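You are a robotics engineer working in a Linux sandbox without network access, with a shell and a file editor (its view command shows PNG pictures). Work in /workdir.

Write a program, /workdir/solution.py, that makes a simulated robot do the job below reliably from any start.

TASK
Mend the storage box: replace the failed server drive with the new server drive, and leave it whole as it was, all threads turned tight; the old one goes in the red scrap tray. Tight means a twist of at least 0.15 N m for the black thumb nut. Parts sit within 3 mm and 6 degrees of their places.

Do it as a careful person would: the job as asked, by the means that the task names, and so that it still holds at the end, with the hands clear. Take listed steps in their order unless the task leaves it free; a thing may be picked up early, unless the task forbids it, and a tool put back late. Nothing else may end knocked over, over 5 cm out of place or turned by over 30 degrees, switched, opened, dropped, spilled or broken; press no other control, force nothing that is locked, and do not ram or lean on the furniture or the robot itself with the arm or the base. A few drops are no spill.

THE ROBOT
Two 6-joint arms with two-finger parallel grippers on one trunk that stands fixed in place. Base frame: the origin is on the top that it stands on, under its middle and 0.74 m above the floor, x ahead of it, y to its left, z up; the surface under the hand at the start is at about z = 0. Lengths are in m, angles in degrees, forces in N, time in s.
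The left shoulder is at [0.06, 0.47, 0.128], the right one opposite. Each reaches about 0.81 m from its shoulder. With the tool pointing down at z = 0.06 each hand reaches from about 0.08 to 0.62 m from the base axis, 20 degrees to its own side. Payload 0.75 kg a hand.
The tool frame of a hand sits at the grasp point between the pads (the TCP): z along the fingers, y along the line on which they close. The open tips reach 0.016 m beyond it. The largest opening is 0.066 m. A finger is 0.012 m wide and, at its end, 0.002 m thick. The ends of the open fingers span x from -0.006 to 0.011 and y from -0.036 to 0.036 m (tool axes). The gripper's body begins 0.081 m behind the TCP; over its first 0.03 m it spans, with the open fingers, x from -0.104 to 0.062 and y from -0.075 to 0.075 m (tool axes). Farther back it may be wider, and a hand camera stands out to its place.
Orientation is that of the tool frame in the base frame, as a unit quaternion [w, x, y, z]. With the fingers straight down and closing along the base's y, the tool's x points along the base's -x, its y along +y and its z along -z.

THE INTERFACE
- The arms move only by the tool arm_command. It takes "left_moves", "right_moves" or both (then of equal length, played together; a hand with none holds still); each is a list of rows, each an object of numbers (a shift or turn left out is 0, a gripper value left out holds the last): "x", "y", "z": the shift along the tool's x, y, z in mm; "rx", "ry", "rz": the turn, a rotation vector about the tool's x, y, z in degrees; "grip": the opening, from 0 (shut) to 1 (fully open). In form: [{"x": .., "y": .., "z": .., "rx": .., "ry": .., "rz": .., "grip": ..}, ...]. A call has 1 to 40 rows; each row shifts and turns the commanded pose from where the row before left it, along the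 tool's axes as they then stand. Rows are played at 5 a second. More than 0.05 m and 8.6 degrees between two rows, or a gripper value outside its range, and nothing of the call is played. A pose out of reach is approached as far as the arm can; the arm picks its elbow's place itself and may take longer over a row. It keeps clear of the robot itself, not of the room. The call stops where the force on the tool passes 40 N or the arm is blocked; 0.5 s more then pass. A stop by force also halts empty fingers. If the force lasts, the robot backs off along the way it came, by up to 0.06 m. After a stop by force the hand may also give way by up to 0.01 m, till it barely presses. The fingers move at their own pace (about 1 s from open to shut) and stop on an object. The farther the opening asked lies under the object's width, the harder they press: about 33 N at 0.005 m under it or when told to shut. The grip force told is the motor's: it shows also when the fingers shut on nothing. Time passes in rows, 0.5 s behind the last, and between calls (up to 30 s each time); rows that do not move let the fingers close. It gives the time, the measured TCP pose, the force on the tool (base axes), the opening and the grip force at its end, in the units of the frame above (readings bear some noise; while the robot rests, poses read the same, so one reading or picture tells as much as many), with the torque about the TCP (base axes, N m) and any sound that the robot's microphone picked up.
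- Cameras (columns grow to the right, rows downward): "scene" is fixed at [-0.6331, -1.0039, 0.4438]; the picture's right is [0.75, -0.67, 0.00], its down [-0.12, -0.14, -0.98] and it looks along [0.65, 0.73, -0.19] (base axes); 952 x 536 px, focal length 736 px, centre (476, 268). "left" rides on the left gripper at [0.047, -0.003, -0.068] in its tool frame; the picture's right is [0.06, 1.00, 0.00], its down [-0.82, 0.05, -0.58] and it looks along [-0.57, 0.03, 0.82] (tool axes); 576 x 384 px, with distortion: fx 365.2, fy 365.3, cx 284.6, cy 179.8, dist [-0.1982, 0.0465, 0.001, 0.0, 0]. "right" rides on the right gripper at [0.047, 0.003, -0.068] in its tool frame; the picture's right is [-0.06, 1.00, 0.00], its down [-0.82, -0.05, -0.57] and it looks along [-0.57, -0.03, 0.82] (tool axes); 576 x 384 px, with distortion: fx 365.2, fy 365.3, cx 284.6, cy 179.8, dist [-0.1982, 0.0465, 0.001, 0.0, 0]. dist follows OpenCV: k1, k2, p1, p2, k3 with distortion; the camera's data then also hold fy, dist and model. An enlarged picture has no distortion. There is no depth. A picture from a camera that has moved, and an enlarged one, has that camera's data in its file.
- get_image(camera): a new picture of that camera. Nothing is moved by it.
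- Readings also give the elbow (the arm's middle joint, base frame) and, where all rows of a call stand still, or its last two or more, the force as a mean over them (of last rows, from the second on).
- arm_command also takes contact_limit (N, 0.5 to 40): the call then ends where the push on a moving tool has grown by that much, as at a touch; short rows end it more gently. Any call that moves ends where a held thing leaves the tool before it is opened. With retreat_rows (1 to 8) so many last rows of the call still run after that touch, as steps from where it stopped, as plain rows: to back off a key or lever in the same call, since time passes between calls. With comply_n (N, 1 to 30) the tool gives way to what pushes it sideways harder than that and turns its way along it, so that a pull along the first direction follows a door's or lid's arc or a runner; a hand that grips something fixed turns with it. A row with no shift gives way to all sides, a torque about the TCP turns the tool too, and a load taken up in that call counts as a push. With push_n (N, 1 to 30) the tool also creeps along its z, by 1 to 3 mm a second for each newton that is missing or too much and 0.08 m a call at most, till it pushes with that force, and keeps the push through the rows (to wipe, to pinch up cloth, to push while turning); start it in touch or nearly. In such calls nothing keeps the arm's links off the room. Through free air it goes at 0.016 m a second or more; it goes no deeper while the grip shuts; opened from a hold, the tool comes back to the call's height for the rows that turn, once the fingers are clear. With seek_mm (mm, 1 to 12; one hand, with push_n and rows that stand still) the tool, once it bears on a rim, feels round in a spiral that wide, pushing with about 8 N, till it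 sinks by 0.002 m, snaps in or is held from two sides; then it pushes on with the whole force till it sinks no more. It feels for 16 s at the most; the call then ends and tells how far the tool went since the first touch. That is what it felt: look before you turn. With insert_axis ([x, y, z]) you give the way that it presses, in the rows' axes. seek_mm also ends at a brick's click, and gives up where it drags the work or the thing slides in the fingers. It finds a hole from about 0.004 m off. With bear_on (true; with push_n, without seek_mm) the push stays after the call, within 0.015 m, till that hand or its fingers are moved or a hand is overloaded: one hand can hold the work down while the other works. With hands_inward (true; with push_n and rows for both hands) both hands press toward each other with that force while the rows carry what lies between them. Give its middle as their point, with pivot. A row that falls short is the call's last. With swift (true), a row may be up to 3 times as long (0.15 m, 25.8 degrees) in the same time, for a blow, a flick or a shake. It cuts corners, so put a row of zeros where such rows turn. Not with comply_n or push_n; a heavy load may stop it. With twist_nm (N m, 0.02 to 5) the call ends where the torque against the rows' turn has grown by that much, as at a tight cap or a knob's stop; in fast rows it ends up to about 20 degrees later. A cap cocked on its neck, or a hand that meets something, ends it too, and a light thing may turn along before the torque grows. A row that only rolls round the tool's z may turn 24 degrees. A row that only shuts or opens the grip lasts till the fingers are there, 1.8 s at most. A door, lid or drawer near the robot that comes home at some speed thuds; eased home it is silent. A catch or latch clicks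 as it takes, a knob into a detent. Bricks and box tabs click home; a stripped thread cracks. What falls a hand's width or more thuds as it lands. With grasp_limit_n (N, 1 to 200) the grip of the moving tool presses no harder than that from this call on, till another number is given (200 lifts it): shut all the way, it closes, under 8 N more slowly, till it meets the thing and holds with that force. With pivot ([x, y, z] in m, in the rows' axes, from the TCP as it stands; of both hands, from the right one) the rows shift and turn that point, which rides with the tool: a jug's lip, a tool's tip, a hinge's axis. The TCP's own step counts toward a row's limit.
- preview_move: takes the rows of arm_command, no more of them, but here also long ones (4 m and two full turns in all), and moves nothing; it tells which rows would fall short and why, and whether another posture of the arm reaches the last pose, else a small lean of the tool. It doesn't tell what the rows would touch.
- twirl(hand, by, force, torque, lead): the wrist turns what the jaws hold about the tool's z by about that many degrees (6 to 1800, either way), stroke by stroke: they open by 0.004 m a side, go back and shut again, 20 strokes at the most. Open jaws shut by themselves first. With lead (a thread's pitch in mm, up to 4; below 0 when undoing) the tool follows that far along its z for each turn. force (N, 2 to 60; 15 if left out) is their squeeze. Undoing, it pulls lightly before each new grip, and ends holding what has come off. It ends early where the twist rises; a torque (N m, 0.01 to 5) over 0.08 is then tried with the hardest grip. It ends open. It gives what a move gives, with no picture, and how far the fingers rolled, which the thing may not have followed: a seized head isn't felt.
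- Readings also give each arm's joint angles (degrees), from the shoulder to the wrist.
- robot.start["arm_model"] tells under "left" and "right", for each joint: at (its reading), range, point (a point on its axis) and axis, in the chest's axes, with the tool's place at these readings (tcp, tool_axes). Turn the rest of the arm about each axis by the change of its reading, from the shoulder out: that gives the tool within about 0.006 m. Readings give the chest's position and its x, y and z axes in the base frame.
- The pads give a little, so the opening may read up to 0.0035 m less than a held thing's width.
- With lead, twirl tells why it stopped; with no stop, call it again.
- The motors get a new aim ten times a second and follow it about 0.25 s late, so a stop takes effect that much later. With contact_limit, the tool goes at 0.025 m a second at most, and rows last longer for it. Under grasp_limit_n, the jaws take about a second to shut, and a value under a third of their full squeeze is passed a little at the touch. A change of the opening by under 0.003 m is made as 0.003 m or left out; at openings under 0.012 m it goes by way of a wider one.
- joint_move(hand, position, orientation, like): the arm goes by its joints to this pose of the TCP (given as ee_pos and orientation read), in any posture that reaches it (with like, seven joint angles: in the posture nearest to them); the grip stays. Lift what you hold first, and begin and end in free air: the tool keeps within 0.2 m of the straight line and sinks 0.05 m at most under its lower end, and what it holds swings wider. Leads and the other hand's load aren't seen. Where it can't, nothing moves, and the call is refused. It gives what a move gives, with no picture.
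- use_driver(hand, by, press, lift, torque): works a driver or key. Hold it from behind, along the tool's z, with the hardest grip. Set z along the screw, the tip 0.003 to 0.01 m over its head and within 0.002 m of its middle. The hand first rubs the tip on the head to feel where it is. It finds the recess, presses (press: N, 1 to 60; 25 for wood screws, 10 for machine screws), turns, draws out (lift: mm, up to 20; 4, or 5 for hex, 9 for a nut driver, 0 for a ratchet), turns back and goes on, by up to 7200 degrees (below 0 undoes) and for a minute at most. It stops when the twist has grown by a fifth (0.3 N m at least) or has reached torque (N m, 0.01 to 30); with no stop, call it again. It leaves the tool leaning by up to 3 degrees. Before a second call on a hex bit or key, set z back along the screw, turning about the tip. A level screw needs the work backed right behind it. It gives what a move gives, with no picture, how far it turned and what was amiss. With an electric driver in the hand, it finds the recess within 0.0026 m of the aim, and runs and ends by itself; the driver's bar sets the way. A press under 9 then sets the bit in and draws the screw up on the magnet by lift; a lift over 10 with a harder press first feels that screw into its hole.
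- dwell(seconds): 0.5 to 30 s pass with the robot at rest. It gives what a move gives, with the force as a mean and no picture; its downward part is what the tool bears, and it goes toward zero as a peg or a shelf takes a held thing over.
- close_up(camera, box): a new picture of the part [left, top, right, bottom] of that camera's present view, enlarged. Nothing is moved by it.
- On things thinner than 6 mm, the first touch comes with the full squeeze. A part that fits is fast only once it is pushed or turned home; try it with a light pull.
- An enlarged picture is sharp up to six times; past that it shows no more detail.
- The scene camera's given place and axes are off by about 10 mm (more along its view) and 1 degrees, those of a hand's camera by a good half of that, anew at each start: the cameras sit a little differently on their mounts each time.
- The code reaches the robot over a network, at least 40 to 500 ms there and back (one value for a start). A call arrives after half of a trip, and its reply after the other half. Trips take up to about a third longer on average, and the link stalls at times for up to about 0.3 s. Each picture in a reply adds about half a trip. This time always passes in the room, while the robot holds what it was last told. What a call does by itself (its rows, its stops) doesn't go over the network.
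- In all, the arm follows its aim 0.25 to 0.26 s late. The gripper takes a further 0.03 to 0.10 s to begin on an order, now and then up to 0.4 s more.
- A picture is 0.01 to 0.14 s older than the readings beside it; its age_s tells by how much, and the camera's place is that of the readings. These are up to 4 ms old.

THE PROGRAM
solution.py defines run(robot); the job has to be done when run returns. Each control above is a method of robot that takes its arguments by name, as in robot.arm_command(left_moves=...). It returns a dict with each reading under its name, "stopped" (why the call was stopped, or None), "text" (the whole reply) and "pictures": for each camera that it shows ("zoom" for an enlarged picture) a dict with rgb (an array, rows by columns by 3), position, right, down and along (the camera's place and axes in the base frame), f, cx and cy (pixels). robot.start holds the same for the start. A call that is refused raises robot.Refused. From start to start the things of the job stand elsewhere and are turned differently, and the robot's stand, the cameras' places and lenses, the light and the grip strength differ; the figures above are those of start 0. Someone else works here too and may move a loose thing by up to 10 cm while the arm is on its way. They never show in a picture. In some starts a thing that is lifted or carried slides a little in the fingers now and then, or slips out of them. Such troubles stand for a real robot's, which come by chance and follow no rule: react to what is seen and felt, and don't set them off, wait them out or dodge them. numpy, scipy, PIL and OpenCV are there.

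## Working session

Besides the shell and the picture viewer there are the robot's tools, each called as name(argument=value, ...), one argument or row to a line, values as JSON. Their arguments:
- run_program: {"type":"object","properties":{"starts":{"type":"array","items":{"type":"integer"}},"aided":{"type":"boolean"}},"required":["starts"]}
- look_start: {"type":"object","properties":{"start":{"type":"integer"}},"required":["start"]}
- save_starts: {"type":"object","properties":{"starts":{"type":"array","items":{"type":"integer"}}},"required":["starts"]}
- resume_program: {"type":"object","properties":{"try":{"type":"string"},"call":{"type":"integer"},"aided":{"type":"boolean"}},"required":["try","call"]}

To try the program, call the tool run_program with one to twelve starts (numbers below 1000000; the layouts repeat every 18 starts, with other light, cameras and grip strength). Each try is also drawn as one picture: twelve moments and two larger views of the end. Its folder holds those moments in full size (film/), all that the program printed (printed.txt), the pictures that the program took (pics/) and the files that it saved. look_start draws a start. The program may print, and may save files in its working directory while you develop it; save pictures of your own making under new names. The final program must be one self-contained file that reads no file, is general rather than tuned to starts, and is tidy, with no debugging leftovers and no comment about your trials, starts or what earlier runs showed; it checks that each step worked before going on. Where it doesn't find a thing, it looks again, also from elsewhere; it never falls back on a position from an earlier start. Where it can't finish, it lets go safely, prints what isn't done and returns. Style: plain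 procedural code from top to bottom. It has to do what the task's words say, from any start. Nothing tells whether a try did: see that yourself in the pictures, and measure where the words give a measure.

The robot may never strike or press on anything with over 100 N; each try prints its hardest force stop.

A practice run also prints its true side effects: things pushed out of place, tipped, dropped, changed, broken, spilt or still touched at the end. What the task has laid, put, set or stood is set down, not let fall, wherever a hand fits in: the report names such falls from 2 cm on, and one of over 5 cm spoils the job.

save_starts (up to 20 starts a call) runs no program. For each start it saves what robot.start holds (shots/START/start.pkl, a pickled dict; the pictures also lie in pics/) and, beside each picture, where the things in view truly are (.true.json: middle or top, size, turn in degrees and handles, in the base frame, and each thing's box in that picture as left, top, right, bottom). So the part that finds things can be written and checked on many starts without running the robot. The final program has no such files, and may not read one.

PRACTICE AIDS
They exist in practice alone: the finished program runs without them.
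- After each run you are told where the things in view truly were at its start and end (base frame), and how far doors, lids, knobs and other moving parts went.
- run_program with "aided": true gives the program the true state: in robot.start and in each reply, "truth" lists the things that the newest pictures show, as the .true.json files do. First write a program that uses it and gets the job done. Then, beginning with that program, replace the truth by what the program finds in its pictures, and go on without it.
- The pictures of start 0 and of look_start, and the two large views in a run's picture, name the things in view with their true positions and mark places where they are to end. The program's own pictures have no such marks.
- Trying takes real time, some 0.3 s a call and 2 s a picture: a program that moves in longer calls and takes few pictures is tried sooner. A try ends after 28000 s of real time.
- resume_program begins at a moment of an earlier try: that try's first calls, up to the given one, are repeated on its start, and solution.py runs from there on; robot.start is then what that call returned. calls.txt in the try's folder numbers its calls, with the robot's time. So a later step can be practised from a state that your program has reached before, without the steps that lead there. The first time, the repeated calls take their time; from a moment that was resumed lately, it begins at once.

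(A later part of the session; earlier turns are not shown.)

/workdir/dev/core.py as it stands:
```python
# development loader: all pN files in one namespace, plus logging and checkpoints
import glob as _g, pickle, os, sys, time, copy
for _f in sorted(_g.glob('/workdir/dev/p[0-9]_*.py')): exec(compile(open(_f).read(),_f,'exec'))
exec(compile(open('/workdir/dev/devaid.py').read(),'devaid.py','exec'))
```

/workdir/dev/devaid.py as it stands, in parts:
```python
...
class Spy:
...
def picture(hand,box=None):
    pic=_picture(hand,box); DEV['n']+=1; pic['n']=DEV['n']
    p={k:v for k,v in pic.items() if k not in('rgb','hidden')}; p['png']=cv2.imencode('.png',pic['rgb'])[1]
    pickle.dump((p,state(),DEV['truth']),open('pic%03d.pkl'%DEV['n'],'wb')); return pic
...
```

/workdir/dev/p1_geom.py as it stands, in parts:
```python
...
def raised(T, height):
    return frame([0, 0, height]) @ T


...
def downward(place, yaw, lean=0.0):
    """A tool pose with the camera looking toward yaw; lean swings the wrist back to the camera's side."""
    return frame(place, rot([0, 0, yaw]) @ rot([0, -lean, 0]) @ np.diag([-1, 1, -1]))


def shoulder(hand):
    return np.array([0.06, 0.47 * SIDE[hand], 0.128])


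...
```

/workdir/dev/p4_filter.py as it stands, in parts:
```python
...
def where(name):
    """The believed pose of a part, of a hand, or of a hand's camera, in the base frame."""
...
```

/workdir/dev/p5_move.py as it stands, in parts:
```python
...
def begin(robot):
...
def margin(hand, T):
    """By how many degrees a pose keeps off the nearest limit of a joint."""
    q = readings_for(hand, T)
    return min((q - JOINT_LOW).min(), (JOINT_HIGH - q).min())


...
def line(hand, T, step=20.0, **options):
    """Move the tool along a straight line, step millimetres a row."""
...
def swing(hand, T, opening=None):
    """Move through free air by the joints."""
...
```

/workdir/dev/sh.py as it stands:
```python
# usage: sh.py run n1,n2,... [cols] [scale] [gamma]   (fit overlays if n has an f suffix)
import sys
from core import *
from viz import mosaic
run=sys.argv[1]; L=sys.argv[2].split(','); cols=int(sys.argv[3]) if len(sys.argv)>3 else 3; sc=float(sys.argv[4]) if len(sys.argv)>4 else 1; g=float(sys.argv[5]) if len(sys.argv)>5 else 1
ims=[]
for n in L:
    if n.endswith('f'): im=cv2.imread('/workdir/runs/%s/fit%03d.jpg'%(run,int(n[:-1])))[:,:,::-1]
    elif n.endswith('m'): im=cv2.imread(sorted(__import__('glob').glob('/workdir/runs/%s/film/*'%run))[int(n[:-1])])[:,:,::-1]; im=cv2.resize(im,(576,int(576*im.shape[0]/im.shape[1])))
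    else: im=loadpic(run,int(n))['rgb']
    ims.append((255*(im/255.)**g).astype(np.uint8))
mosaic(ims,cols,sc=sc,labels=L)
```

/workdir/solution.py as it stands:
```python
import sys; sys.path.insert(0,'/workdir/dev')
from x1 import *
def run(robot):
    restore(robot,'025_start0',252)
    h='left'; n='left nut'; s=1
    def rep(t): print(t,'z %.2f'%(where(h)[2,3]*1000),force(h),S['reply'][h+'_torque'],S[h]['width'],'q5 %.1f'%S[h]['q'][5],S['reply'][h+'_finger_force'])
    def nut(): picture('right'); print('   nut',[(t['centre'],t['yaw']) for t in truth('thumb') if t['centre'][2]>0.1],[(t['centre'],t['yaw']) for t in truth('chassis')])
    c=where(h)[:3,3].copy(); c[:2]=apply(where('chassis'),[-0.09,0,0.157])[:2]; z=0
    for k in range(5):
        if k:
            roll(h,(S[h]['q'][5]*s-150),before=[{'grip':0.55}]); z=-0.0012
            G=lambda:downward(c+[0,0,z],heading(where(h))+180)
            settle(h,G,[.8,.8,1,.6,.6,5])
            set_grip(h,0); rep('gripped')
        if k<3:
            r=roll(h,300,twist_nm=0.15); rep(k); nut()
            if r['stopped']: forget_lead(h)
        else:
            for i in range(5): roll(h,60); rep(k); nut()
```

View /workdir/pics/a.png

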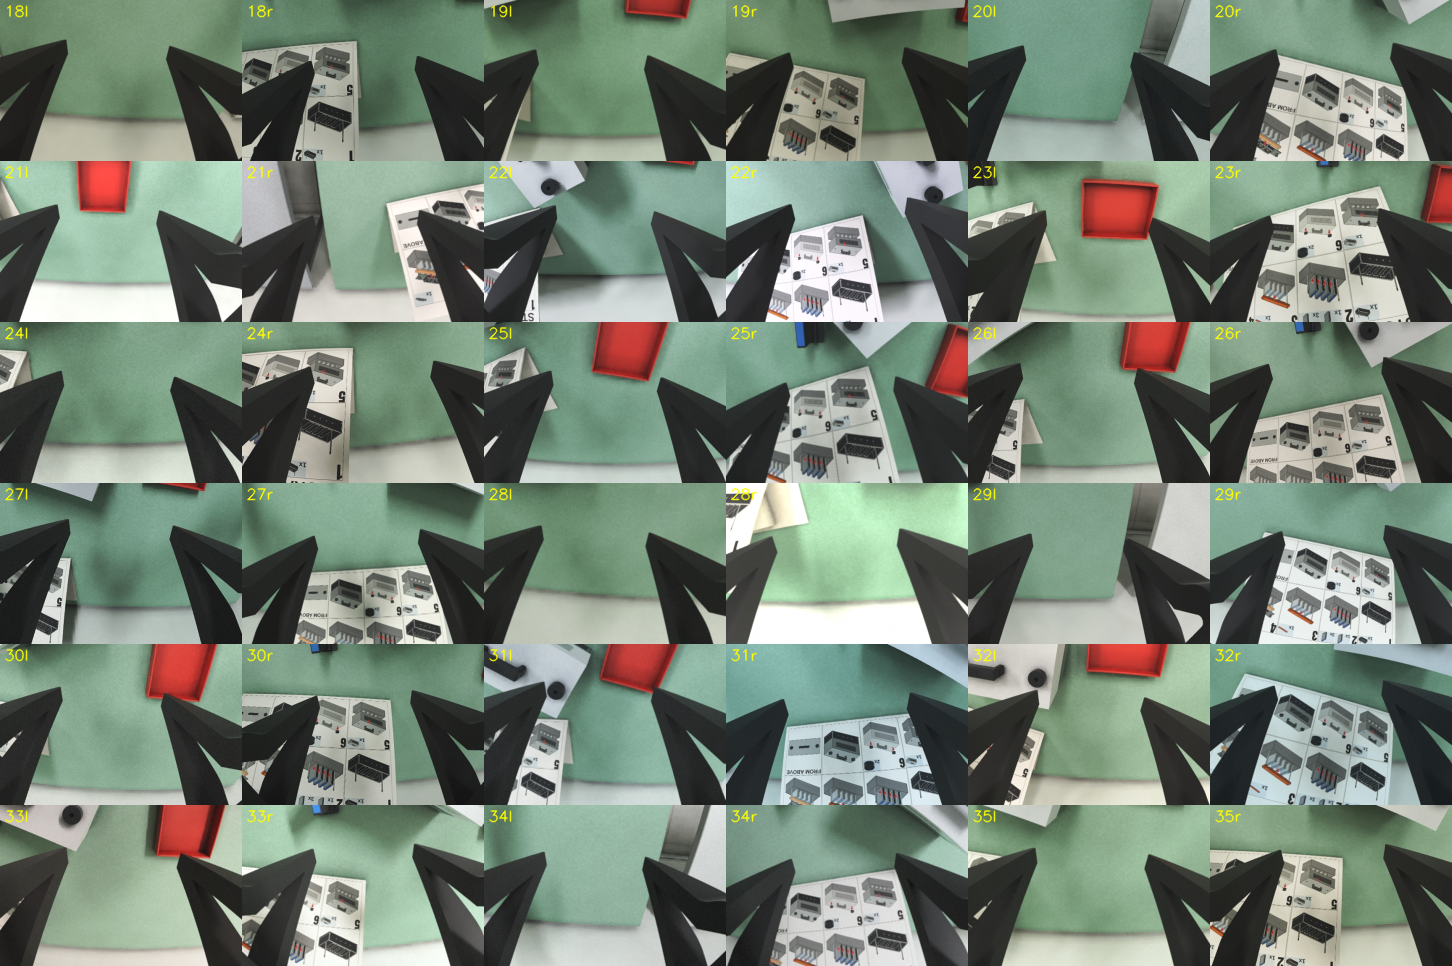

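```bash
cd /workdir; cat runs/011_start0/solution.py; echo ------; cat runs/023_start0/solution.py; echo -----; cat runs/024_start0/solution.py; echo ----; cat runs/018_start0/solution.py
```

```text
import sys; sys.path.insert(0,'/workdir/dev')
from core import *
def run(robot):
    begin(Spy(robot))
    t=truth('chassis')[0]
    put('chassis',flat(t['centre'][0]+0.01,t['centre'][1]-0.01,t['yaw']+3),[15,15,0.5,0.1,0.1,5])
    for n in ('hood','left nut','right nut'): put(n,SEAT[n],[.3,.3,.2,.1,.1,.2],'chassis')
    for h,s in SIDE.items(): swing(h,downward([0.28,0.42*s,0.3],0))
    c=apply(where('chassis'),[0,0,0.13])
    for h,s in SIDE.items():
        for w in (0.03,0.066):
            set_grip(h,w); see_fingers(picture(h))
        for yaw,lean,d in ((10,0,0.23),(60,25,0.3),(100,25,0.3),(160,5,0.23)):
            T=aim(h,c,-s*yaw,lean,d); print(h,T[:3,3],margin(h,T)); swing(h,T)
            see(picture(h),'chassis',('hood','left nut','right nut'))
        swing(h,downward([0.28,0.42*s,0.3],-s*30))
        for k in ('offset','sag','camera'): print(h,k,value(h+' '+k),spread(h+' '+k))
    print(where('chassis')[:3,3]*1000,heading(where('chassis')),t)
    checkpoint('calibrated')
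    for h,s in SIDE.items():
        n=h+' nut'
        G=lambda z=0:downward(apply(where(n),[0,0,0.0185+z]),-s*70)
        swing(h,G(0.05),0.045); line(h,G(0.025)); settle(h,lambda:G(0.025),[1,1,2,.5,.5,2])
        see(picture(h),'chassis',('hood','left nut','right nut'))
        line(h,G(),8); print(settle(h,G,[.7,.7,.8,.5,.5,2]),gap(where(h),G()))
        picture(h); checkpoint('at nut')
        r=take_reply(S['robot'].twirl(hand=h,by=-1800,lead=-1.0)); forget_lead(h); print(r['text'].split('chest axes')[0][-1:],gap(where(h),G()),S[h]['width'],r[h+'_joint angles'])
        picture(h); print_truth(); checkpoint('twirled')
        break
------
import sys; sys.path.insert(0,'/workdir/dev')
from x1 import *
def run(robot):
    restore(robot,'020_start0',292)
    h='left'; n='bar'
    P=lambda z,dx=0,dy=0,a=0:carry(h,n,where('chassis')@flat(dx/1000,dy/1000,a,0.155+z/1000))
    def rep(t): print(t,offset(where('chassis')@frame([0,0,0.155]),where(n)),force(h),S['reply'][h+'_torque'],S[h]['width'])
    for F,A in ((2,2.5),(3.5,3.5)):
      for dx,dy,a in ((0,0,0),(1,0,0),(0,1,0),(-1.5,-1,0),(0,0,.5),(1,-1,-.4),(-1.5,1.5,0),(0,0,0)):
        print('---',F,A,dx,dy,a)
        line(h,P(4,dx,dy,a),5); settle(h,lambda:P(3,dx,dy,a),[.8,.8,1.5,.5,.5,.3],tries=6); rep('hover')
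        T=P(0,dx,dy,a); out=unit((T[:3,3]-shoulder(h))*[1,1,0]); side=np.cross([0,0,1],out); lean=leaning_on(h,[0,0,-F])
        path=[readings_for(h,T),readings_for(h,T)+lean]
        for k in range(1,33):
            t=k/32; u=A*min(1,k/8)*np.sin(k*np.pi/2); v=A*np.interp(t,[0,.25,.75,1],[0,1,-1,0])
            path.append(readings_for(h,frame((u*out+v*side)/1000)@T)+lean)
        play(h,path,free=False); rep('felt')
        p=picture(h); loosen(n,[.2,.1,.2,.1,1.5,.1]); see(p,n); see(p,'chassis',DRIVES); rep('seen')
        line(h,P(4,dx,dy,a),5,free=False)
-----
import sys; sys.path.insert(0,'/workdir/dev')
from x1 import *
def wiggle(h,T,F,A):
    out=unit((T[:3,3]-shoulder(h))*[1,1,0]); side=np.cross([0,0,1],out); lean=leaning_on(h,[0,0,-F])
    path=[readings_for(h,T),readings_for(h,T)+lean]
    for k in range(1,33):
        t=k/32; u=A*min(1,k/8)*np.sin(k*np.pi/2); v=A*np.interp(t,[0,.25,.75,1],[0,1,-1,0])
        path.append(readings_for(h,frame((u*out+v*side)/1000)@T)+lean)
    play(h,path,free=False)
def run(robot):
    restore(robot,'014_start0',168)
    h='left'; n='left nut'; s=1
    loosen(n,[3,3,0,0,0,0])
    c=where(n)[:3,3]; T=downward(c+[0,0,0.0195],-10+150); print(inverse(h,T))
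    swing(h,raised(T,0.2),0.04)
    take(h,n,inv(where(n))@T,0.04,0.02); line(h,raised(where(h),0.2))
    rod=lambda:apply(where('chassis'),[-0.09,0,0.157])
    def P(z,dx=0,dy=0):
        T=downward(ORIGIN,-63+150); T[:3,3]=rod()+np.array([dx,dy,z])/1000-apply(T@inv(where(h))@where(n),ORIGIN); return T
    def rep(t): print(t,(where(n)[:3,3]-rod())*1000,force(h),S['reply'][h+'_torque'],S[h]['width'],'q5 %.1f'%S[h]['q'][5])
    swing(h,P(40)); line(h,P(12)); p=picture(h); see(p,n); see(p,'chassis',('hood',))
    o='right'; T=aim(o,rod(),95,40,0.26,-0.2); print(margin(o,T),T[:3,3]); swing(o,T); p=picture(o); see(p,'chassis',('hood',)); p=zoom_on(o,rod(),45); see(p,'chassis',('hood',)); see(p,n)
    checkpoint('nut hover')
    for dx,dy in ((0,0),(1.5,0),(0,2.5),(0,0)):
        print('---',dx,dy)
        line(h,P(4,dx,dy),5,free=False); settle(h,lambda:P(3,dx,dy),[.6,.6,1.5,.5,.5,3],tries=6); rep('hover')
        play(h,[readings_for(h,P(0,dx,dy)),readings_for(h,P(0,dx,dy))+leaning_on(h,[0,0,-3])],free=False); rep('down'); zoom_on(o,rod(),30)
        wiggle(h,P(0,dx,dy),3,2); rep('felt'); zoom_on(o,rod(),30)
    for k in range(2):
        roll(h,150); rep('turned'); zoom_on(o,rod(),30)
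    a=where(h); line(h,raised(a,0.004),free=False); rep('pull'); line(h,a,free=False); rep('back')
    print_truth(); checkpoint('nut started')
----
import sys; sys.path.insert(0,'/workdir/dev')
from x1 import *
def run(robot):
    restore(robot,'017_start0',299)
    C=lambda *p:apply(where('chassis'),np.array(p)/1000)
    h='right'; n='drive 2'
    P=lambda z,dx=0,dy=0:carry(h,n,where('chassis')@frame([dx/1000,dy/1000,z/1000])@SEAT[n])
    def rep(t): print(t,offset(where('chassis')@SEAT[n],where(n)),force(h),S[h]['width'])
    for dx,dy in ((0,0),(2.5,0),(0,2.5),(-4,0)):
        print('---',dx,dy)
        line(h,P(45,dx,dy),10); settle(h,lambda:P(45,dx,dy),[.7,.7,2,.5,.5,.7],[0,0,0.098]); rep('hover')
        for z in (30,20,10,5,2,0,-3):
            print(line(h,P(z,dx*(z>15),dy*(z>15)),3,contact_limit=10)); rep(z)
        r=take_reply(S['robot'].arm_command(right_moves=[{}]*10,push_n=15)); rep('push'); print([k for k in r if 'left' not in k and 'right' not in k])
        forget_lead(h); see(picture(h),n); rep('seen')
        for z in (1,2,3,4,6,10):
            line(h,P(z),3); rep(z)
    line(h,P(110),10); print_truth()
```

```bash
cd /workdir; cat > solution.py <<'E'
import sys; sys.path.insert(0,'/workdir/dev')
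from core import *
def station(hand,x,y,roll,z=0.32):
    place=np.array([x,y*SIDE[hand],z]); out=place-shoulder(hand)
    return downward(place,np.degrees(np.arctan2(out[1],out[0]))+roll*SIDE[hand])
def run(robot):
    begin(Spy(robot))
    for h in SIDE:
        T=where(h); line(h,raised(T,max(0.32-T[2,3],0.005))); swing(h,station(h,0.26,0.46,-135),0.066)
    for h in SIDE:
        for k,(x,y) in enumerate(((0.26,0.46),(0.38,0.22),(0.16,0.10))):
            for roll in (-135,-45,45,135)[::(-1)**k]:
                T=station(h,x,y,roll); swing(h,T); picture(h)
                print(h,x,y,roll,margin(h,T),gap(where(h),T))
        swing(h,station(h,0.26,0.46,0),0.03); picture(h)
E
```

```text
(no output)
```

run_program(
  starts=[28,31,19,21,22,23,38,29,33],
  aided=true,
)

```text
start 28: the program ran to its end; ended at 129 s after 56 calls; force stops 0; side effects: none; picture: runs/027_start28/film.png
truly, at the start (base frame, m): storage box chassis middle [0.186, -0.027, 0.079], turned -88.0 degrees; storage box hood middle [0.186, -0.027, 0.125], turned -88.0 degrees; new server drive middle [0.108, -0.295, 0.054], turned -90.0 degrees; black thumb nut middle [0.182, 0.063, 0.158], turned -88.0 degrees; black thumb nut middle [0.19, -0.117, 0.158], turned -88.0 degrees; scrap tray top [0.143, 0.195, 0.004], turned -90.0 degrees; red scrap tray middle [0.143, 0.195, 0.018], turned -90.0 degrees; leaflet middle [0.316, -0.486, 0.133], turned -84.0 degrees
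truly, at the end (base frame, m): storage box chassis middle [0.186, -0.027, 0.079], turned -88.0 degrees; storage box hood middle [0.186, -0.027, 0.125], turned -88.0 degrees; new server drive middle [0.108, -0.295, 0.054], turned -90.0 degrees; black thumb nut middle [0.182, 0.063, 0.158], turned -88.0 degrees; black thumb nut middle [0.19, -0.117, 0.158], turned -88.0 degrees; scrap tray top [0.143, 0.195, 0.004], turned -90.0 degrees; leaflet middle [0.316, -0.486, 0.133], turned -84.0 degrees; red scrap tray middle [0.143, 0.195, 0.018], turned -90.0 degrees
left 0.26 0.46 -135 13.040831718710393 [ 1.74  1.23 -3.07 -0.08  0.66  0.15]
left 0.26 0.46 -45 13.040831718710393 [-0.72 -0.15  0.24  0.26  0.22 -0.38]
left 0.26 0.46 45 13.040831718710393 [-0.22  2.29 -0.85 -0.25 -0.06  0.89]
left 0.26 0.46 135 13.040831718710393 [ 1.88 -1.39  0.35  0.23  0.17 -0.81]
left 0.38 0.22 135 9.617113667545283 [-0.78  0.42  0.13  0.54  0.19  0.18]
left 0.38 0.22 45 9.617113667545283 [ 2.9   0.74 -1.89 -0.09  0.01  0.23]
left 0.38 0.22 -45 9.617113667545283 [-0.78 -1.36  0.82  0.53 -0.32 -0.24]
left 0.38 0.22 -135 9.617113667545283 [ 0.89  0.96 -4.19  0.04  0.69  0.26]
left 0.16 0.1 -135 11.875157877950187 [-3.   -3.29 -2.99  0.36 -1.33 -0.45]
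left 0.16 0.1 -45 11.875157877950187 [ 0.88  0.73  1.55  0.1  -0.26  0.52]
left 0.16 0.1 45 11.875157877950187 [-0.31  0.94 -1.23  0.36  0.19 -0.11]
left 0.16 0.1 135 11.875157877950187 [ 0.79 -1.54  0.63 -0.57 -0.16  0.08]
right 0.26 0.46 -135 13.040831718710393 [ 1.16  1.55 -1.17  1.16  0.27 -0.05]
right 0.26 0.46 -45 13.040831718710393 [-0.59  0.24  2.26 -0.23 -0.35  0.39]
right 0.26 0.46 45 13.040831718710393 [ 0.65 -1.72 -2.59  0.18  0.45 -0.65]
right 0.26 0.46 135 13.040831718710393 [-0.13  2.12  1.61 -0.25 -0.4   0.57]
right 0.38 0.22 135 9.617113667545283 [ 0.31  1.25 -3.68 -0.28  0.32  0.46]
right 0.38 0.22 45 9.617113667545283 [ 2.92 -4.31  3.54 -0.17 -0.24 -1.3 ]
right 0.38 0.22 -45 9.617113667545283 [-0.29  3.65 -4.79 -0.43  0.24  0.72]
right 0.38 0.22 -135 9.617113667545283 [ 3.31 -2.14 -1.78 -0.15  0.06 -0.74]
right 0.16 0.1 -135 11.875157877950187 [-6.83  0.22 -1.07 -0.57 -0.64  1.33]
right 0.16 0.1 -45 11.875157877950187 [ 0.08 -0.36  1.34  0.14 -0.27 -0.73]
right 0.16 0.1 45 11.875157877950187 [-1.34  0.21 -2.78 -0.2   0.42  0.36]
right 0.16 0.1 135 11.875157877950187 [ 1.07  0.55  3.32  0.53 -0.43 -0.17]

start 31: the program ran to its end; ended at 139 s after 56 calls; force stops 0; side effects: none; picture: runs/027_start31/film.png
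truly, at the start (base frame, m): storage box chassis middle [0.279, -0.038, 0.079], turned -116.0 degrees; storage box hood middle [0.279, -0.038, 0.125], turned -116.0 degrees; new server drive middle [0.208, -0.195, 0.054], turned -90.0 degrees; black thumb nut middle [0.318, 0.043, 0.158], turned -116.0 degrees; black thumb nut middle [0.24, -0.119, 0.158], turned -116.0 degrees; scrap tray top [0.265, 0.187, 0.004], turned 82.0 degrees; red scrap tray middle [0.265, 0.187, 0.018], turned 82.0 degrees; leaflet middle [0.589, -0.172, 0.133], turned -86.0 degrees
truly, at the end (base frame, m): storage box chassis middle [0.279, -0.038, 0.079], turned -116.0 degrees; storage box hood middle [0.279, -0.038, 0.125], turned -116.0 degrees; new server drive middle [0.208, -0.195, 0.054], turned -90.0 degrees; black thumb nut middle [0.318, 0.043, 0.158], turned -116.0 degrees; black thumb nut middle [0.24, -0.119, 0.158], turned -116.0 degrees; scrap tray top [0.265, 0.187, 0.004], turned 82.0 degrees; red scrap tray middle [0.265, 0.187, 0.018], turned 82.0 degrees
left 0.26 0.46 -135 13.040831718710393 [ 0.47 -4.96 -1.47 -1.13  0.68 -0.26]
left 0.26 0.46 -45 13.040831718710393 [-0.43  0.94  0.95 -0.03 -0.3  -0.1 ]
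left 0.26 0.46 45 13.040831718710393 [ 1.05 -2.03 -1.55  0.02  0.63  0.09]
left 0.26 0.46 135 13.040831718710393 [-1.02 -0.05  0.83 -0.09 -0.5  -0.29]
left 0.38 0.22 135 9.617113667545283 [ 1.42  0.51 -1.16  0.63  0.31  0.18]
left 0.38 0.22 45 9.617113667545283 [ 2.14 -1.29 -2.76  0.24  0.17  0.06]
left 0.38 0.22 -45 9.617113667545283 [-0.28 -0.39 -0.56  0.1   0.45 -0.23]
left 0.38 0.22 -135 9.617113667545283 [-0.17  1.22 -0.06  0.4   0.05  0.59]
left 0.16 0.1 -135 11.875157877950187 [-1.7   0.17 -1.56  0.42 -0.74 -0.65]
left 0.16 0.1 -45 11.875157877950187 [-2.3   0.24  0.47 -0.02 -0.19 -0.11]
left 0.16 0.1 45 11.875157877950187 [ 1.19  0.99  1.83 -0.14 -0.36  0.12]
left 0.16 0.1 135 11.875157877950187 [ 0.86  0.39 -1.06 -0.   -0.11  0.01]
right 0.26 0.46 -135 13.040831718710393 [ 0.27 -0.01 -0.9  -0.12  0.22  0.17]
right 0.26 0.46 -45 13.040831718710393 [-0.41  0.54  0.56  0.33 -0.15  0.01]
right 0.26 0.46 45 13.040831718710393 [ 1.37  0.35 -1.34 -0.29  0.44  0.05]
right 0.26 0.46 135 13.040831718710393 [-0.83 -0.99  0.95  0.38 -0.65 -0.59]
right 0.38 0.22 135 9.617113667545283 [-0.97  2.76 -3.56 -0.9   0.71  0.77]
right 0.38 0.22 45 9.617113667545283 [-0.49  1.06 -3.57 -0.73  0.45 -0.26]
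right 0.38 0.22 -45 9.617113667545283 [ 2.82  0.87  0.72  0.57 -0.58  0.01]
right 0.38 0.22 -135 9.617113667545283 [-1.45 -1.2  -1.45 -0.56  0.33  0.01]
right 0.16 0.1 -135 11.875157877950187 [-1.23  1.31 -1.99 -0.23 -0.72  0.04]
right 0.16 0.1 -45 11.875157877950187 [ 0.3   0.84  3.24  0.46 -0.46 -0.2 ]
right 0.16 0.1 45 11.875157877950187 [-0.03 -2.18 -0.95 -0.63  0.38  0.07]
right 0.16 0.1 135 11.875157877950187 [ 1.18  1.93  1.82  0.72 -0.61 -0.25]

start 19: the program ran to its end; ended at 131 s after 56 calls; force stops 0; side effects: none; picture: runs/027_start19/film.png
truly, at the start (base frame, m): storage box chassis middle [0.199, -0.046, 0.079], turned -81.0 degrees; storage box hood middle [0.199, -0.046, 0.125], turned -81.0 degrees; new server drive middle [0.158, -0.245, 0.054], turned -90.0 degrees; black thumb nut middle [0.185, 0.043, 0.158], turned -81.0 degrees; black thumb nut middle [0.212, -0.135, 0.158], turned -81.0 degrees; red scrap tray middle [0.193, 0.245, 0.018], turned -90.0 degrees; leaflet middle [0.51, -0.297, 0.133], turned -104.0 degrees
truly, at the end (base frame, m): storage box chassis middle [0.199, -0.046, 0.079], turned -81.0 degrees; storage box hood middle [0.199, -0.046, 0.125], turned -81.0 degrees; new server drive middle [0.158, -0.245, 0.054], turned -90.0 degrees; black thumb nut middle [0.185, 0.043, 0.158], turned -81.0 degrees; black thumb nut middle [0.212, -0.135, 0.158], turned -81.0 degrees; leaflet middle [0.51, -0.297, 0.133], turned -104.0 degrees; red scrap tray middle [0.193, 0.245, 0.018], turned -90.0 degrees
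left 0.26 0.46 -135 13.040831718710393 [ 0.06 -0.64 -1.36 -0.18  0.42 -0.17]
left 0.26 0.46 -45 13.040831718710393 [-1.    0.64  2.27 -0.13 -0.48  0.27]
left 0.26 0.46 45 13.040831718710393 [ 1.44 -0.55 -3.57 -0.13  0.86 -0.64]
left 0.26 0.46 135 13.040831718710393 [-0.61  0.52  2.56  0.1  -0.76  0.66]
left 0.38 0.22 135 9.617113667545283 [-0.3  -1.56 -4.4   0.33  0.68 -0.37]
left 0.38 0.22 45 9.617113667545283 [ 2.3   0.15 -0.81  0.29 -0.17  0.31]
left 0.38 0.22 -45 9.617113667545283 [-1.59 -1.26 -3.86  0.53  0.66 -0.44]
left 0.38 0.22 -135 9.617113667545283 [ 1.63  1.12  0.83 -0.23 -0.29  0.57]
left 0.16 0.1 -135 11.875157877950187 [-2.81 -0.32 -1.86  0.75 -0.68 -0.53]
left 0.16 0.1 -45 11.875157877950187 [ 0.78 -0.33  1.05 -0.25 -0.91  0.28]
left 0.16 0.1 45 11.875157877950187 [-0.01  1.27 -0.75  0.49  0.14  0.28]
left 0.16 0.1 135 11.875157877950187 [ 0.27 -0.17  1.55 -0.46 -0.14 -0.05]
right 0.26 0.46 -135 13.040831718710393 [ 1.56 -0.55 -2.25 -0.15  0.6  -0.02]
right 0.26 0.46 -45 13.040831718710393 [ 0.17  1.17  0.04  0.03 -0.15  0.31]
right 0.26 0.46 45 13.040831718710393 [-0.24 -1.64 -0.35 -0.1   0.23 -0.53]
right 0.26 0.46 135 13.040831718710393 [-0.62  1.68  0.53  0.09 -0.25  0.26]
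right 0.38 0.22 135 9.617113667545283 [ 2.9  -0.86 -2.58 -0.69 -0.01  0.45]
right 0.38 0.22 45 9.617113667545283 [ 0.29  1.35 -4.58 -0.54  0.65 -0.47]
right 0.38 0.22 -45 9.617113667545283 [ 1.04 -0.43  1.94 -0.05 -0.21 -0.16]
right 0.38 0.22 -135 9.617113667545283 [-3.09  0.38 -1.27 -0.21  0.43  0.28]
right 0.16 0.1 -135 11.875157877950187 [ 0.48  1.32 -2.95 -0.38 -1.16 -0.04]
right 0.16 0.1 -45 11.875157877950187 [ 0.89 -0.94  2.26 -0.06 -0.37 -0.34]
right 0.16 0.1 45 11.875157877950187 [-0.35  0.6  -2.87 -0.11  0.21  0.25]
right 0.16 0.1 135 11.875157877950187 [ 1.36 -0.24  1.72  0.18 -0.36 -0.37]

start 21: the program ran to its end; ended at 131 s after 56 calls; force stops 0; side effects: none; picture: runs/027_start21/film.png
truly, at the start (base frame, m): storage box chassis middle [0.113, 0.199, 0.079], turned -82.0 degrees; storage box hood middle [0.113, 0.199, 0.125], turned -82.0 degrees; new server drive middle [0.258, -0.045, 0.054], turned -90.0 degrees; black thumb nut middle [0.1, 0.288, 0.158], turned -82.0 degrees; black thumb nut middle [0.125, 0.11, 0.158], turned -82.0 degrees; scrap tray top [0.33, 0.337, 0.004], turned -89.0 degrees; red scrap tray middle [0.33, 0.337, 0.018], turned -89.0 degrees; leaflet middle [0.461, -0.166, 0.133], turned -75.0 degrees
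truly, at the end (base frame, m): storage box chassis middle [0.113, 0.199, 0.079], turned -82.0 degrees; storage box hood middle [0.113, 0.199, 0.125], turned -82.0 degrees; new server drive middle [0.258, -0.045, 0.054], turned -90.0 degrees; black thumb nut middle [0.1, 0.288, 0.158], turned -82.0 degrees; black thumb nut middle [0.125, 0.11, 0.158], turned -82.0 degrees; scrap tray top [0.33, 0.337, 0.004], turned -89.0 degrees; red scrap tray middle [0.33, 0.337, 0.018], turned -89.0 degrees; leaflet middle [0.461, -0.166, 0.133], turned -75.0 degrees
left 0.26 0.46 -135 13.040831718710393 [ 1.49  0.44 -1.45  0.01  0.43  0.16]
left 0.26 0.46 -45 13.040831718710393 [-0.94 -1.04  0.94  0.23 -0.25 -0.06]
left 0.26 0.46 45 13.040831718710393 [ 1.45  2.43 -1.29 -0.05  0.35  0.56]
left 0.26 0.46 135 13.040831718710393 [-0.22 -1.64  1.02  0.16 -0.61 -0.8 ]
left 0.38 0.22 135 9.617113667545283 [ 2.24 -0.57 -2.77  0.52  0.51  0.46]
left 0.38 0.22 45 9.617113667545283 [ 2.19 -0.47 -5.89  0.84  0.63 -0.2 ]
left 0.38 0.22 -45 9.617113667545283 [ 1.09 -0.96  0.59 -0.31 -0.37 -0.2 ]
left 0.38 0.22 -135 9.617113667545283 [-0.99  0.83 -0.58  0.15  0.32  0.15]
left 0.16 0.1 -135 11.875157877950187 [-1.11 -1.6  -1.87  0.41 -1.16 -0.19]
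left 0.16 0.1 -45 11.875157877950187 [ 1.67  1.16  2.25 -0.18 -0.43  0.54]
left 0.16 0.1 45 11.875157877950187 [-2.01  1.08  0.23  0.08  0.22 -0.19]
left 0.16 0.1 135 11.875157877950187 [ 0.98 -0.35  2.75 -0.66 -0.09  0.04]
right 0.26 0.46 -135 13.040831718710393 [ 0.47 -0.34 -0.65 -0.26  0.36 -0.05]
right 0.26 0.46 -45 13.040831718710393 [-0.52 -1.46 -0.07 -0.06  0.1  -0.51]
right 0.26 0.46 45 13.040831718710393 [ 0.68  1.87 -0.76  0.09  0.1   0.66]
right 0.26 0.46 135 13.040831718710393 [ 0.06 -2.13  1.23  0.08 -0.47 -0.56]
right 0.38 0.22 135 9.617113667545283 [ 1.2   2.17 -4.98 -0.89  0.54 -0.11]
right 0.38 0.22 45 9.617113667545283 [ 0.76  2.96 -4.91 -0.32  0.48  0.35]
right 0.38 0.22 -45 9.617113667545283 [ 0.71 -1.73  2.13 -0.02 -0.22 -0.05]
right 0.38 0.22 -135 9.617113667545283 [-1.19  0.58 -1.18 -0.15  0.09  0.3 ]
right 0.16 0.1 -135 11.875157877950187 [-2.2   1.15 -0.46 -0.55 -0.8  -0.14]
right 0.16 0.1 -45 11.875157877950187 [ 0.08  0.44 -0.72 -0.07 -0.2   0.03]
right 0.16 0.1 45 11.875157877950187 [ 1.77  0.17  1.85  0.42 -0.16 -0.27]
right 0.16 0.1 135 11.875157877950187 [-0.72 -0.67 -1.46 -0.33  0.19  0.15]

start 22: the program ran to its end; ended at 128 s after 56 calls; force stops 0; side effects: none; picture: runs/027_start22/film.png
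truly, at the start (base frame, m): storage box chassis middle [0.222, -0.031, 0.079], turned -152.0 degrees; storage box hood middle [0.222, -0.031, 0.125], turned -152.0 degrees; new server drive middle [0.158, -0.245, 0.054], turned -90.0 degrees; black thumb nut middle [0.301, 0.01, 0.158], turned -152.0 degrees; black thumb nut middle [0.142, -0.073, 0.158], turned -152.0 degrees; scrap tray top [0.193, 0.245, 0.004], turned -90.0 degrees; red scrap tray middle [0.193, 0.245, 0.018], turned -90.0 degrees; leaflet middle [0.562, -0.26, 0.133], turned -77.0 degrees
truly, at the end (base frame, m): storage box chassis middle [0.222, -0.031, 0.079], turned -152.0 degrees; storage box hood middle [0.222, -0.031, 0.125], turned -152.0 degrees; new server drive middle [0.158, -0.245, 0.054], turned -90.0 degrees; black thumb nut middle [0.301, 0.01, 0.158], turned -152.0 degrees; black thumb nut middle [0.142, -0.073, 0.158], turned -152.0 degrees; scrap tray top [0.193, 0.245, 0.004], turned -90.0 degrees; red scrap tray middle [0.193, 0.245, 0.018], turned -90.0 degrees; leaflet middle [0.562, -0.26, 0.133], turned -77.0 degrees
left 0.26 0.46 -135 13.040831718710393 [-0.01  0.45 -2.27 -0.1   0.44 -0.08]
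left 0.26 0.46 -45 13.040831718710393 [-0.13 -1.76  1.77  0.09 -0.48  0.04]
left 0.26 0.46 45 13.040831718710393 [ 1.35  1.72 -4.76 -0.34  1.02  0.06]
left 0.26 0.46 135 13.040831718710393 [-1.19 -1.53  3.95  0.13 -0.95  0.25]
left 0.38 0.22 135 9.617113667545283 [ 0.91 -3.09 -4.08  0.49  0.28 -0.49]
left 0.38 0.22 45 9.617113667545283 [-0.95  2.58 -5.21  0.79  1.02  0.04]
left 0.38 0.22 -45 9.617113667545283 [-0.17 -0.19  1.84  0.06 -0.39  0.07]
left 0.38 0.22 -135 9.617113667545283 [ 1.7   1.13 -2.19  0.16  0.09  0.29]
left 0.16 0.1 -135 11.875157877950187 [-3.73 -3.43 -2.57  0.41 -1.09 -0.32]
left 0.16 0.1 -45 11.875157877950187 [-1.33  2.17 -0.55  0.35  0.12  0.23]
left 0.16 0.1 45 11.875157877950187 [ 1.67 -1.36  0.86 -0.24 -0.38  0.27]
left 0.16 0.1 135 11.875157877950187 [ 0.15  0.9   0.13  0.04 -0.04  0.14]
right 0.26 0.46 -135 13.040831718710393 [ 0.44 -0.25 -1.36  0.16  0.37 -0.4 ]
right 0.26 0.46 -45 13.040831718710393 [-1.02  1.94  1.44  0.16 -0.4   0.54]
right 0.26 0.46 45 13.040831718710393 [ 0.83 -1.07 -3.28  0.17  0.72 -0.88]
right 0.26 0.46 135 13.040831718710393 [-0.41  0.68  2.71 -0.18 -0.74  0.76]
right 0.38 0.22 135 9.617113667545283 [ 2.83  0.91 -3.56 -0.65  0.48 -0.41]
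right 0.38 0.22 45 9.617113667545283 [ 0.39  0.26 -4.4  -0.37  0.47  0.21]
right 0.38 0.22 -45 9.617113667545283 [ 1.34 -0.33  1.14 -0.04 -0.32  0.05]
right 0.38 0.22 -135 9.617113667545283 [-0.78 -0.43  0.01 -0.24 -0.01  0.03]
right 0.16 0.1 -135 11.875157877950187 [-1.22  1.34 -2.36 -0.53 -0.8   0.16]
right 0.16 0.1 -45 11.875157877950187 [ 3.29 -0.05  0.15  0.27 -0.33 -0.76]
right 0.16 0.1 45 11.875157877950187 [-2.41  0.54 -0.55  0.05  0.07  0.32]
right 0.16 0.1 135 11.875157877950187 [ 2.88 -1.63  2.34 -0.12 -0.17 -0.36]

start 23: the program ran to its end; ended at 131 s after 56 calls; force stops 0; side effects: none; picture: runs/027_start23/film.png
truly, at the start (base frame, m): storage box chassis middle [0.161, -0.027, 0.079], turned -82.0 degrees; storage box hood middle [0.161, -0.027, 0.125], turned -82.0 degrees; new server drive middle [0.258, -0.195, 0.054], turned -90.0 degrees; black thumb nut middle [0.148, 0.062, 0.158], turned -82.0 degrees; black thumb nut middle [0.174, -0.116, 0.158], turned -82.0 degrees; scrap tray top [0.36, 0.135, 0.004], turned -180.0 degrees; leaflet middle [0.494, -0.255, 0.133], turned -76.0 degrees; red scrap tray middle [0.36, 0.135, 0.018], turned -180.0 degrees
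truly, at the end (base frame, m): storage box chassis middle [0.161, -0.027, 0.079], turned -82.0 degrees; storage box hood middle [0.161, -0.027, 0.125], turned -82.0 degrees; new server drive middle [0.258, -0.195, 0.054], turned -90.0 degrees; black thumb nut middle [0.148, 0.062, 0.158], turned -82.0 degrees; black thumb nut middle [0.174, -0.116, 0.158], turned -82.0 degrees; scrap tray top [0.36, 0.135, 0.004], turned -180.0 degrees; leaflet middle [0.494, -0.255, 0.133], turned -76.0 degrees
left 0.26 0.46 -135 13.040831718710393 [ 2.06  0.56 -1.77  0.26  0.52  0.08]
left 0.26 0.46 -45 13.040831718710393 [-0.74  0.25 -1.37  0.09 -0.02  0.14]
left 0.26 0.46 45 13.040831718710393 [ 2.28 -0.33  0.17 -0.1  -0.05 -0.36]
left 0.26 0.46 135 13.040831718710393 [-0.21 -0.97  0.64  0.22 -0.17 -0.22]
left 0.38 0.22 135 9.617113667545283 [ 1.44  0.41  0.14  0.58  0.15 -0.14]
left 0.38 0.22 45 9.617113667545283 [ 2.3  -0.68 -4.28  0.51  0.31  0.49]
left 0.38 0.22 -45 9.617113667545283 [ 0.5   0.82 -0.47  0.08  0.1  -0.15]
left 0.38 0.22 -135 9.617113667545283 [ 1.22 -0.65 -0.27 -0.25 -0.27  0.16]
left 0.16 0.1 -135 11.875157877950187 [-0.52 -1.75 -0.96  0.34 -0.86 -0.17]
left 0.16 0.1 -45 11.875157877950187 [-0.73  2.08 -0.53  0.4  -0.01  0.2 ]
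left 0.16 0.1 45 11.875157877950187 [ 0.08  0.03  2.77 -0.59 -0.18  0.21]
left 0.16 0.1 135 11.875157877950187 [-0.12  0.45 -0.66  0.28  0.06 -0.27]
right 0.26 0.46 -135 13.040831718710393 [ 0.44 -0.74 -2.16  0.06  0.59 -0.22]
right 0.26 0.46 -45 13.040831718710393 [ 0.4  -0.11  2.45  0.09 -0.27  0.59]
right 0.26 0.46 45 13.040831718710393 [-0.46  0.17 -2.24 -0.05  0.36 -0.36]
right 0.26 0.46 135 13.040831718710393 [ 0.18 -1.3  -0.35  0.32 -0.01 -0.26]
right 0.38 0.22 135 9.617113667545283 [-2.    3.24 -2.   -0.84  0.07  0.16]
right 0.38 0.22 45 9.617113667545283 [ 0.81  0.66 -4.17 -0.5   0.51  0.32]
right 0.38 0.22 -45 9.617113667545283 [ 2.53 -0.83  2.03  0.14 -0.3  -0.14]
right 0.38 0.22 -135 9.617113667545283 [-1.09  2.45 -2.49 -0.08 -0.06  0.16]
right 0.16 0.1 -135 11.875157877950187 [-1.33 -0.07 -0.58 -0.59 -0.65  0.12]
right 0.16 0.1 -45 11.875157877950187 [-0.03  0.13 -0.86  0.03 -0.19 -0.09]
right 0.16 0.1 45 11.875157877950187 [ 0.39  0.32  0.83  0.38  0.11 -0.23]
right 0.16 0.1 135 11.875157877950187 [-0.33 -1.67  0.55 -0.41 -0.29  0.04]

start 38: the program ran to its end; ended at 125 s after 56 calls; force stops 0; side effects: none; picture: runs/027_start38/film.png
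truly, at the start (base frame, m): storage box chassis middle [0.211, -0.114, 0.079], turned -58.0 degrees; storage box hood middle [0.211, -0.114, 0.125], turned -58.0 degrees; new server drive middle [0.208, -0.345, 0.054], turned -90.0 degrees; black thumb nut middle [0.163, -0.038, 0.158], turned -58.0 degrees; black thumb nut middle [0.259, -0.19, 0.158], turned -58.0 degrees; scrap tray top [0.243, 0.145, 0.004], turned -90.0 degrees; leaflet middle [0.574, -0.297, 0.133], turned -111.0 degrees
truly, at the end (base frame, m): storage box chassis middle [0.211, -0.114, 0.079], turned -58.0 degrees; storage box hood middle [0.211, -0.114, 0.125], turned -58.0 degrees; new server drive middle [0.208, -0.345, 0.054], turned -90.0 degrees; black thumb nut middle [0.163, -0.038, 0.158], turned -58.0 degrees; black thumb nut middle [0.259, -0.19, 0.158], turned -58.0 degrees; scrap tray top [0.243, 0.145, 0.004], turned -90.0 degrees; leaflet middle [0.574, -0.297, 0.133], turned -111.0 degrees; red scrap tray middle [0.243, 0.145, 0.018], turned -90.0 degrees
left 0.26 0.46 -135 13.040831718710393 [ 1.25  0.9  -1.53 -0.33  0.5   0.41]
left 0.26 0.46 -45 13.040831718710393 [ 0.47 -0.05  0.15  0.16 -0.17 -0.12]
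left 0.26 0.46 45 13.040831718710393 [ 0.16  0.95 -0.44 -0.09  0.22  0.08]
left 0.26 0.46 135 13.040831718710393 [ 0.59 -0.48  0.55 -0.03 -0.44 -0.03]
left 0.38 0.22 135 9.617113667545283 [ 0.49  1.74 -4.37  0.76  0.54 -0.09]
left 0.38 0.22 45 9.617113667545283 [ 2.32 -2.16 -0.87  0.18 -0.07  0.17]
left 0.38 0.22 -45 9.617113667545283 [-0.47 -0.59 -3.24  0.4   0.51  0.29]
left 0.38 0.22 -135 9.617113667545283 [ 0.34 -1.1   2.32 -0.43 -0.39 -0.54]
left 0.16 0.1 -135 11.875157877950187 [-2.52 -1.42 -2.04  0.68 -0.41  0.41]
left 0.16 0.1 -45 11.875157877950187 [-1.81 -0.02 -0.87  0.24 -0.11 -0.67]
left 0.16 0.1 45 11.875157877950187 [ 1.29 -0.55  3.13 -0.61 -0.06 -0.02]
left 0.16 0.1 135 11.875157877950187 [ 0.67  1.79 -3.24  0.68  0.17  0.27]
right 0.26 0.46 -135 13.040831718710393 [ 0.36  0.75 -1.99  0.38  0.51  0.29]
right 0.26 0.46 -45 13.040831718710393 [-1.61  0.15  1.04 -0.05 -0.22  0.09]
right 0.26 0.46 45 13.040831718710393 [ 1.45 -1.62 -2.14  0.06  0.63 -0.33]
right 0.26 0.46 135 13.040831718710393 [-0.64  2.27  1.72 -0.09 -0.83  0.55]
right 0.38 0.22 135 9.617113667545283 [ 4.71  0.25 -4.6  -0.59  0.67 -0.09]
right 0.38 0.22 45 9.617113667545283 [-2.21  1.06 -5.58 -0.6   0.92  0.07]
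right 0.38 0.22 -45 9.617113667545283 [ 2.29 -2.34  1.1   0.03 -0.5  -0.35]
right 0.38 0.22 -135 9.617113667545283 [-1.17  2.79  0.32  0.25 -0.29  0.11]
right 0.16 0.1 -135 11.875157877950187 [-0.32 -3.56 -2.63 -1.06 -0.47  0.09]
right 0.16 0.1 -45 11.875157877950187 [ 2.49  1.52  3.51  0.66 -0.86 -0.45]
right 0.16 0.1 45 11.875157877950187 [-0.03 -0.4  -1.35 -0.35 -0.03 -0.37]
right 0.16 0.1 135 11.875157877950187 [-0.13  0.03  0.14  0.04  0.05  0.4 ]

start 29: the program ran to its end; ended at 143 s after 56 calls; force stops 0; side effects: none; picture: runs/027_start29/film.png
truly, at the start (base frame, m): storage box chassis middle [0.153, -0.178, 0.079], turned -48.0 degrees; storage box hood middle [0.153, -0.178, 0.125], turned -48.0 degrees; new server drive middle [0.158, -0.345, 0.054], turned -90.0 degrees; black thumb nut middle [0.092, -0.112, 0.158], turned -48.0 degrees; black thumb nut middle [0.213, -0.245, 0.158], turned -48.0 degrees; scrap tray top [0.193, 0.145, 0.004], turned -90.0 degrees; leaflet middle [0.544, -0.352, 0.133], turned -104.0 degrees
truly, at the end (base frame, m): storage box chassis middle [0.153, -0.178, 0.079], turned -48.0 degrees; storage box hood middle [0.153, -0.178, 0.125], turned -48.0 degrees; new server drive middle [0.158, -0.345, 0.054], turned -90.0 degrees; black thumb nut middle [0.092, -0.112, 0.158], turned -48.0 degrees; black thumb nut middle [0.213, -0.245, 0.158], turned -48.0 degrees; scrap tray top [0.193, 0.145, 0.004], turned -90.0 degrees; leaflet middle [0.544, -0.352, 0.133], turned -104.0 degrees
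left 0.26 0.46 -135 13.040831718710393 [ 0.29  0.45 -0.77  0.09  0.31  0.01]
left 0.26 0.46 -45 13.040831718710393 [-0.32 -0.93  0.26 -0.11 -0.08 -0.18]
left 0.26 0.46 45 13.040831718710393 [ 1.17  1.84 -1.34  0.21  0.55  0.42]
left 0.26 0.46 135 13.040831718710393 [-1.13 -1.19  0.75 -0.26 -0.25 -0.11]
left 0.38 0.22 135 9.617113667545283 [ 0.91 -0.66 -1.88  0.75  0.21 -0.12]
left 0.38 0.22 45 9.617113667545283 [ 2.3   0.33 -4.78  0.68  0.43  0.22]
left 0.38 0.22 -45 9.617113667545283 [ 0.29 -2.26 -0.19 -0.15 -0.34 -0.22]
left 0.38 0.22 -135 9.617113667545283 [-0.7   2.44 -0.37  0.06  0.4   0.05]
left 0.16 0.1 -135 11.875157877950187 [-0.8  -2.74 -2.07  0.44 -1.32  0.28]
left 0.16 0.1 -45 11.875157877950187 [-1.34  0.67 -0.86  0.3  -0.16 -0.21]
left 0.16 0.1 45 11.875157877950187 [-0.6  -0.86  2.55 -0.51 -0.01 -0.08]
left 0.16 0.1 135 11.875157877950187 [ 0.26  1.06 -2.56  0.39  0.16 -0.02]
right 0.26 0.46 -135 13.040831718710393 [ 0.95  2.17 -1.07  0.17  0.28  0.19]
right 0.26 0.46 -45 13.040831718710393 [-0.53  0.84  0.74  0.31 -0.1   0.01]
right 0.26 0.46 45 13.040831718710393 [ 0.46 -0.54 -1.57 -0.21  0.46  0.34]
right 0.26 0.46 135 13.040831718710393 [-0.4   0.97  2.65  0.21 -0.87 -0.32]
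right 0.38 0.22 135 9.617113667545283 [-1.    2.16 -4.47 -0.84  0.74  0.65]
right 0.38 0.22 45 9.617113667545283 [ 2.38  1.45 -4.08 -0.36  0.28 -0.44]
right 0.38 0.22 -45 9.617113667545283 [-0.02 -0.34 -1.1  -0.2   0.24  0.14]
right 0.38 0.22 -135 9.617113667545283 [ 0.34 -0.63  3.33  0.24 -0.4  -0.03]
right 0.16 0.1 -135 11.875157877950187 [-0.12  1.7  -3.77 -0.52 -0.59 -0.21]
right 0.16 0.1 -45 11.875157877950187 [-1.23 -0.17  0.75  0.11 -0.29  0.4 ]
right 0.16 0.1 45 11.875157877950187 [-0.14 -0.44  1.46  0.15  0.03 -0.1 ]
right 0.16 0.1 135 11.875157877950187 [ 0.37 -0.19 -1.57 -0.08 -0.12  0.05]

start 33: the program ran to its end; ended at 126 s after 56 calls; force stops 0; side effects: none; picture: runs/027_start33/film.png
truly, at the start (base frame, m): storage box chassis middle [0.224, -0.052, 0.079], turned -116.0 degrees; storage box hood middle [0.224, -0.052, 0.125], turned -116.0 degrees; new server drive middle [0.258, -0.245, 0.054], turned -90.0 degrees; black thumb nut middle [0.263, 0.029, 0.158], turned -116.0 degrees; black thumb nut middle [0.185, -0.133, 0.158], turned -116.0 degrees; scrap tray top [0.293, 0.245, 0.004], turned -90.0 degrees; red scrap tray middle [0.293, 0.245, 0.018], turned -90.0 degrees; leaflet middle [0.538, -0.4, 0.133], turned -104.0 degrees
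truly, at the end (base frame, m): storage box chassis middle [0.224, -0.052, 0.079], turned -116.0 degrees; storage box hood middle [0.224, -0.052, 0.125], turned -116.0 degrees; new server drive middle [0.258, -0.245, 0.054], turned -90.0 degrees; black thumb nut middle [0.263, 0.029, 0.158], turned -116.0 degrees; black thumb nut middle [0.185, -0.133, 0.158], turned -116.0 degrees; scrap tray top [0.293, 0.245, 0.004], turned -90.0 degrees; leaflet middle [0.538, -0.4, 0.133], turned -104.0 degrees; red scrap tray middle [0.293, 0.245, 0.018], turned -90.0 degrees
left 0.26 0.46 -135 13.040831718710393 [ 1.46 -0.43 -2.66 -0.33  0.46  0.08]
left 0.26 0.46 -45 13.040831718710393 [ 0.98 -1.05  2.85 -0.06 -0.71 -0.56]
left 0.26 0.46 45 13.040831718710393 [ 0.34  0.74 -5.53 -0.02  1.2   0.61]
left 0.26 0.46 135 13.040831718710393 [-0.61 -1.55  4.04 -0.08 -1.08 -0.32]
left 0.38 0.22 135 9.617113667545283 [-1.19  0.74 -2.66  0.78  0.67 -0.41]
left 0.38 0.22 45 9.617113667545283 [ 3.21  0.03 -0.59  0.12 -0.45  0.56]
left 0.38 0.22 -45 9.617113667545283 [-2.19 -1.95 -4.56  0.45  0.88 -0.45]
left 0.38 0.22 -135 9.617113667545283 [ 3.52  0.63  0.81 -0.25 -0.61  0.49]
left 0.16 0.1 -135 11.875157877950187 [-3.02 -2.53 -3.26  0.58 -0.8  -0.38]
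left 0.16 0.1 -45 11.875157877950187 [-1.61  0.56  2.35 -0.12 -0.04 -0.08]
left 0.16 0.1 45 11.875157877950187 [-0.32  1.97 -1.75  0.64 -0.02 -0.11]
left 0.16 0.1 135 11.875157877950187 [ 0.48 -0.24  2.54 -0.51  0.08  0.41]
right 0.26 0.46 -135 13.040831718710393 [ 0.95 -0.87 -0.26 -0.06  0.28 -0.26]
right 0.26 0.46 -45 13.040831718710393 [-1.63  0.66  0.02 -0.15 -0.09  0.24]
right 0.26 0.46 45 13.040831718710393 [ 1.56 -0.64  0.45  0.44  0.35 -0.4 ]
right 0.26 0.46 135 13.040831718710393 [-3.02  0.75 -0.95 -0.48  0.26  0.67]
right 0.38 0.22 135 9.617113667545283 [ 3.15 -0.5  -0.36 -0.42  0.07 -0.52]
right 0.38 0.22 45 9.617113667545283 [ 0.7   1.57 -3.37 -0.56  0.55  0.61]
right 0.38 0.22 -45 9.617113667545283 [ 2.38 -1.35 -1.3   0.14 -0.32 -0.36]
right 0.38 0.22 -135 9.617113667545283 [-1.95  2.41  3.25  0.21 -0.39  0.14]
right 0.16 0.1 -135 11.875157877950187 [-0.6  -0.26 -3.66 -0.85 -0.52 -0.14]
right 0.16 0.1 -45 11.875157877950187 [ 0.67  0.53 -0.85 -0.08 -0.16 -0.14]
right 0.16 0.1 45 11.875157877950187 [-0.52  0.95  0.64  0.26  0.11  0.07]
right 0.16 0.1 135 11.875157877950187 [ 0.29 -0.65  0.65 -0.15 -0.15 -0.26]
```

```bash
cd /workdir/dev; python3 sh.py 027_start28 1,2,3,4,5,6,7,8,9,10,11,12,14,15,16,17,18,19,20,21,22,23,24,25 6 0.42
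```

```text
(no output)
```

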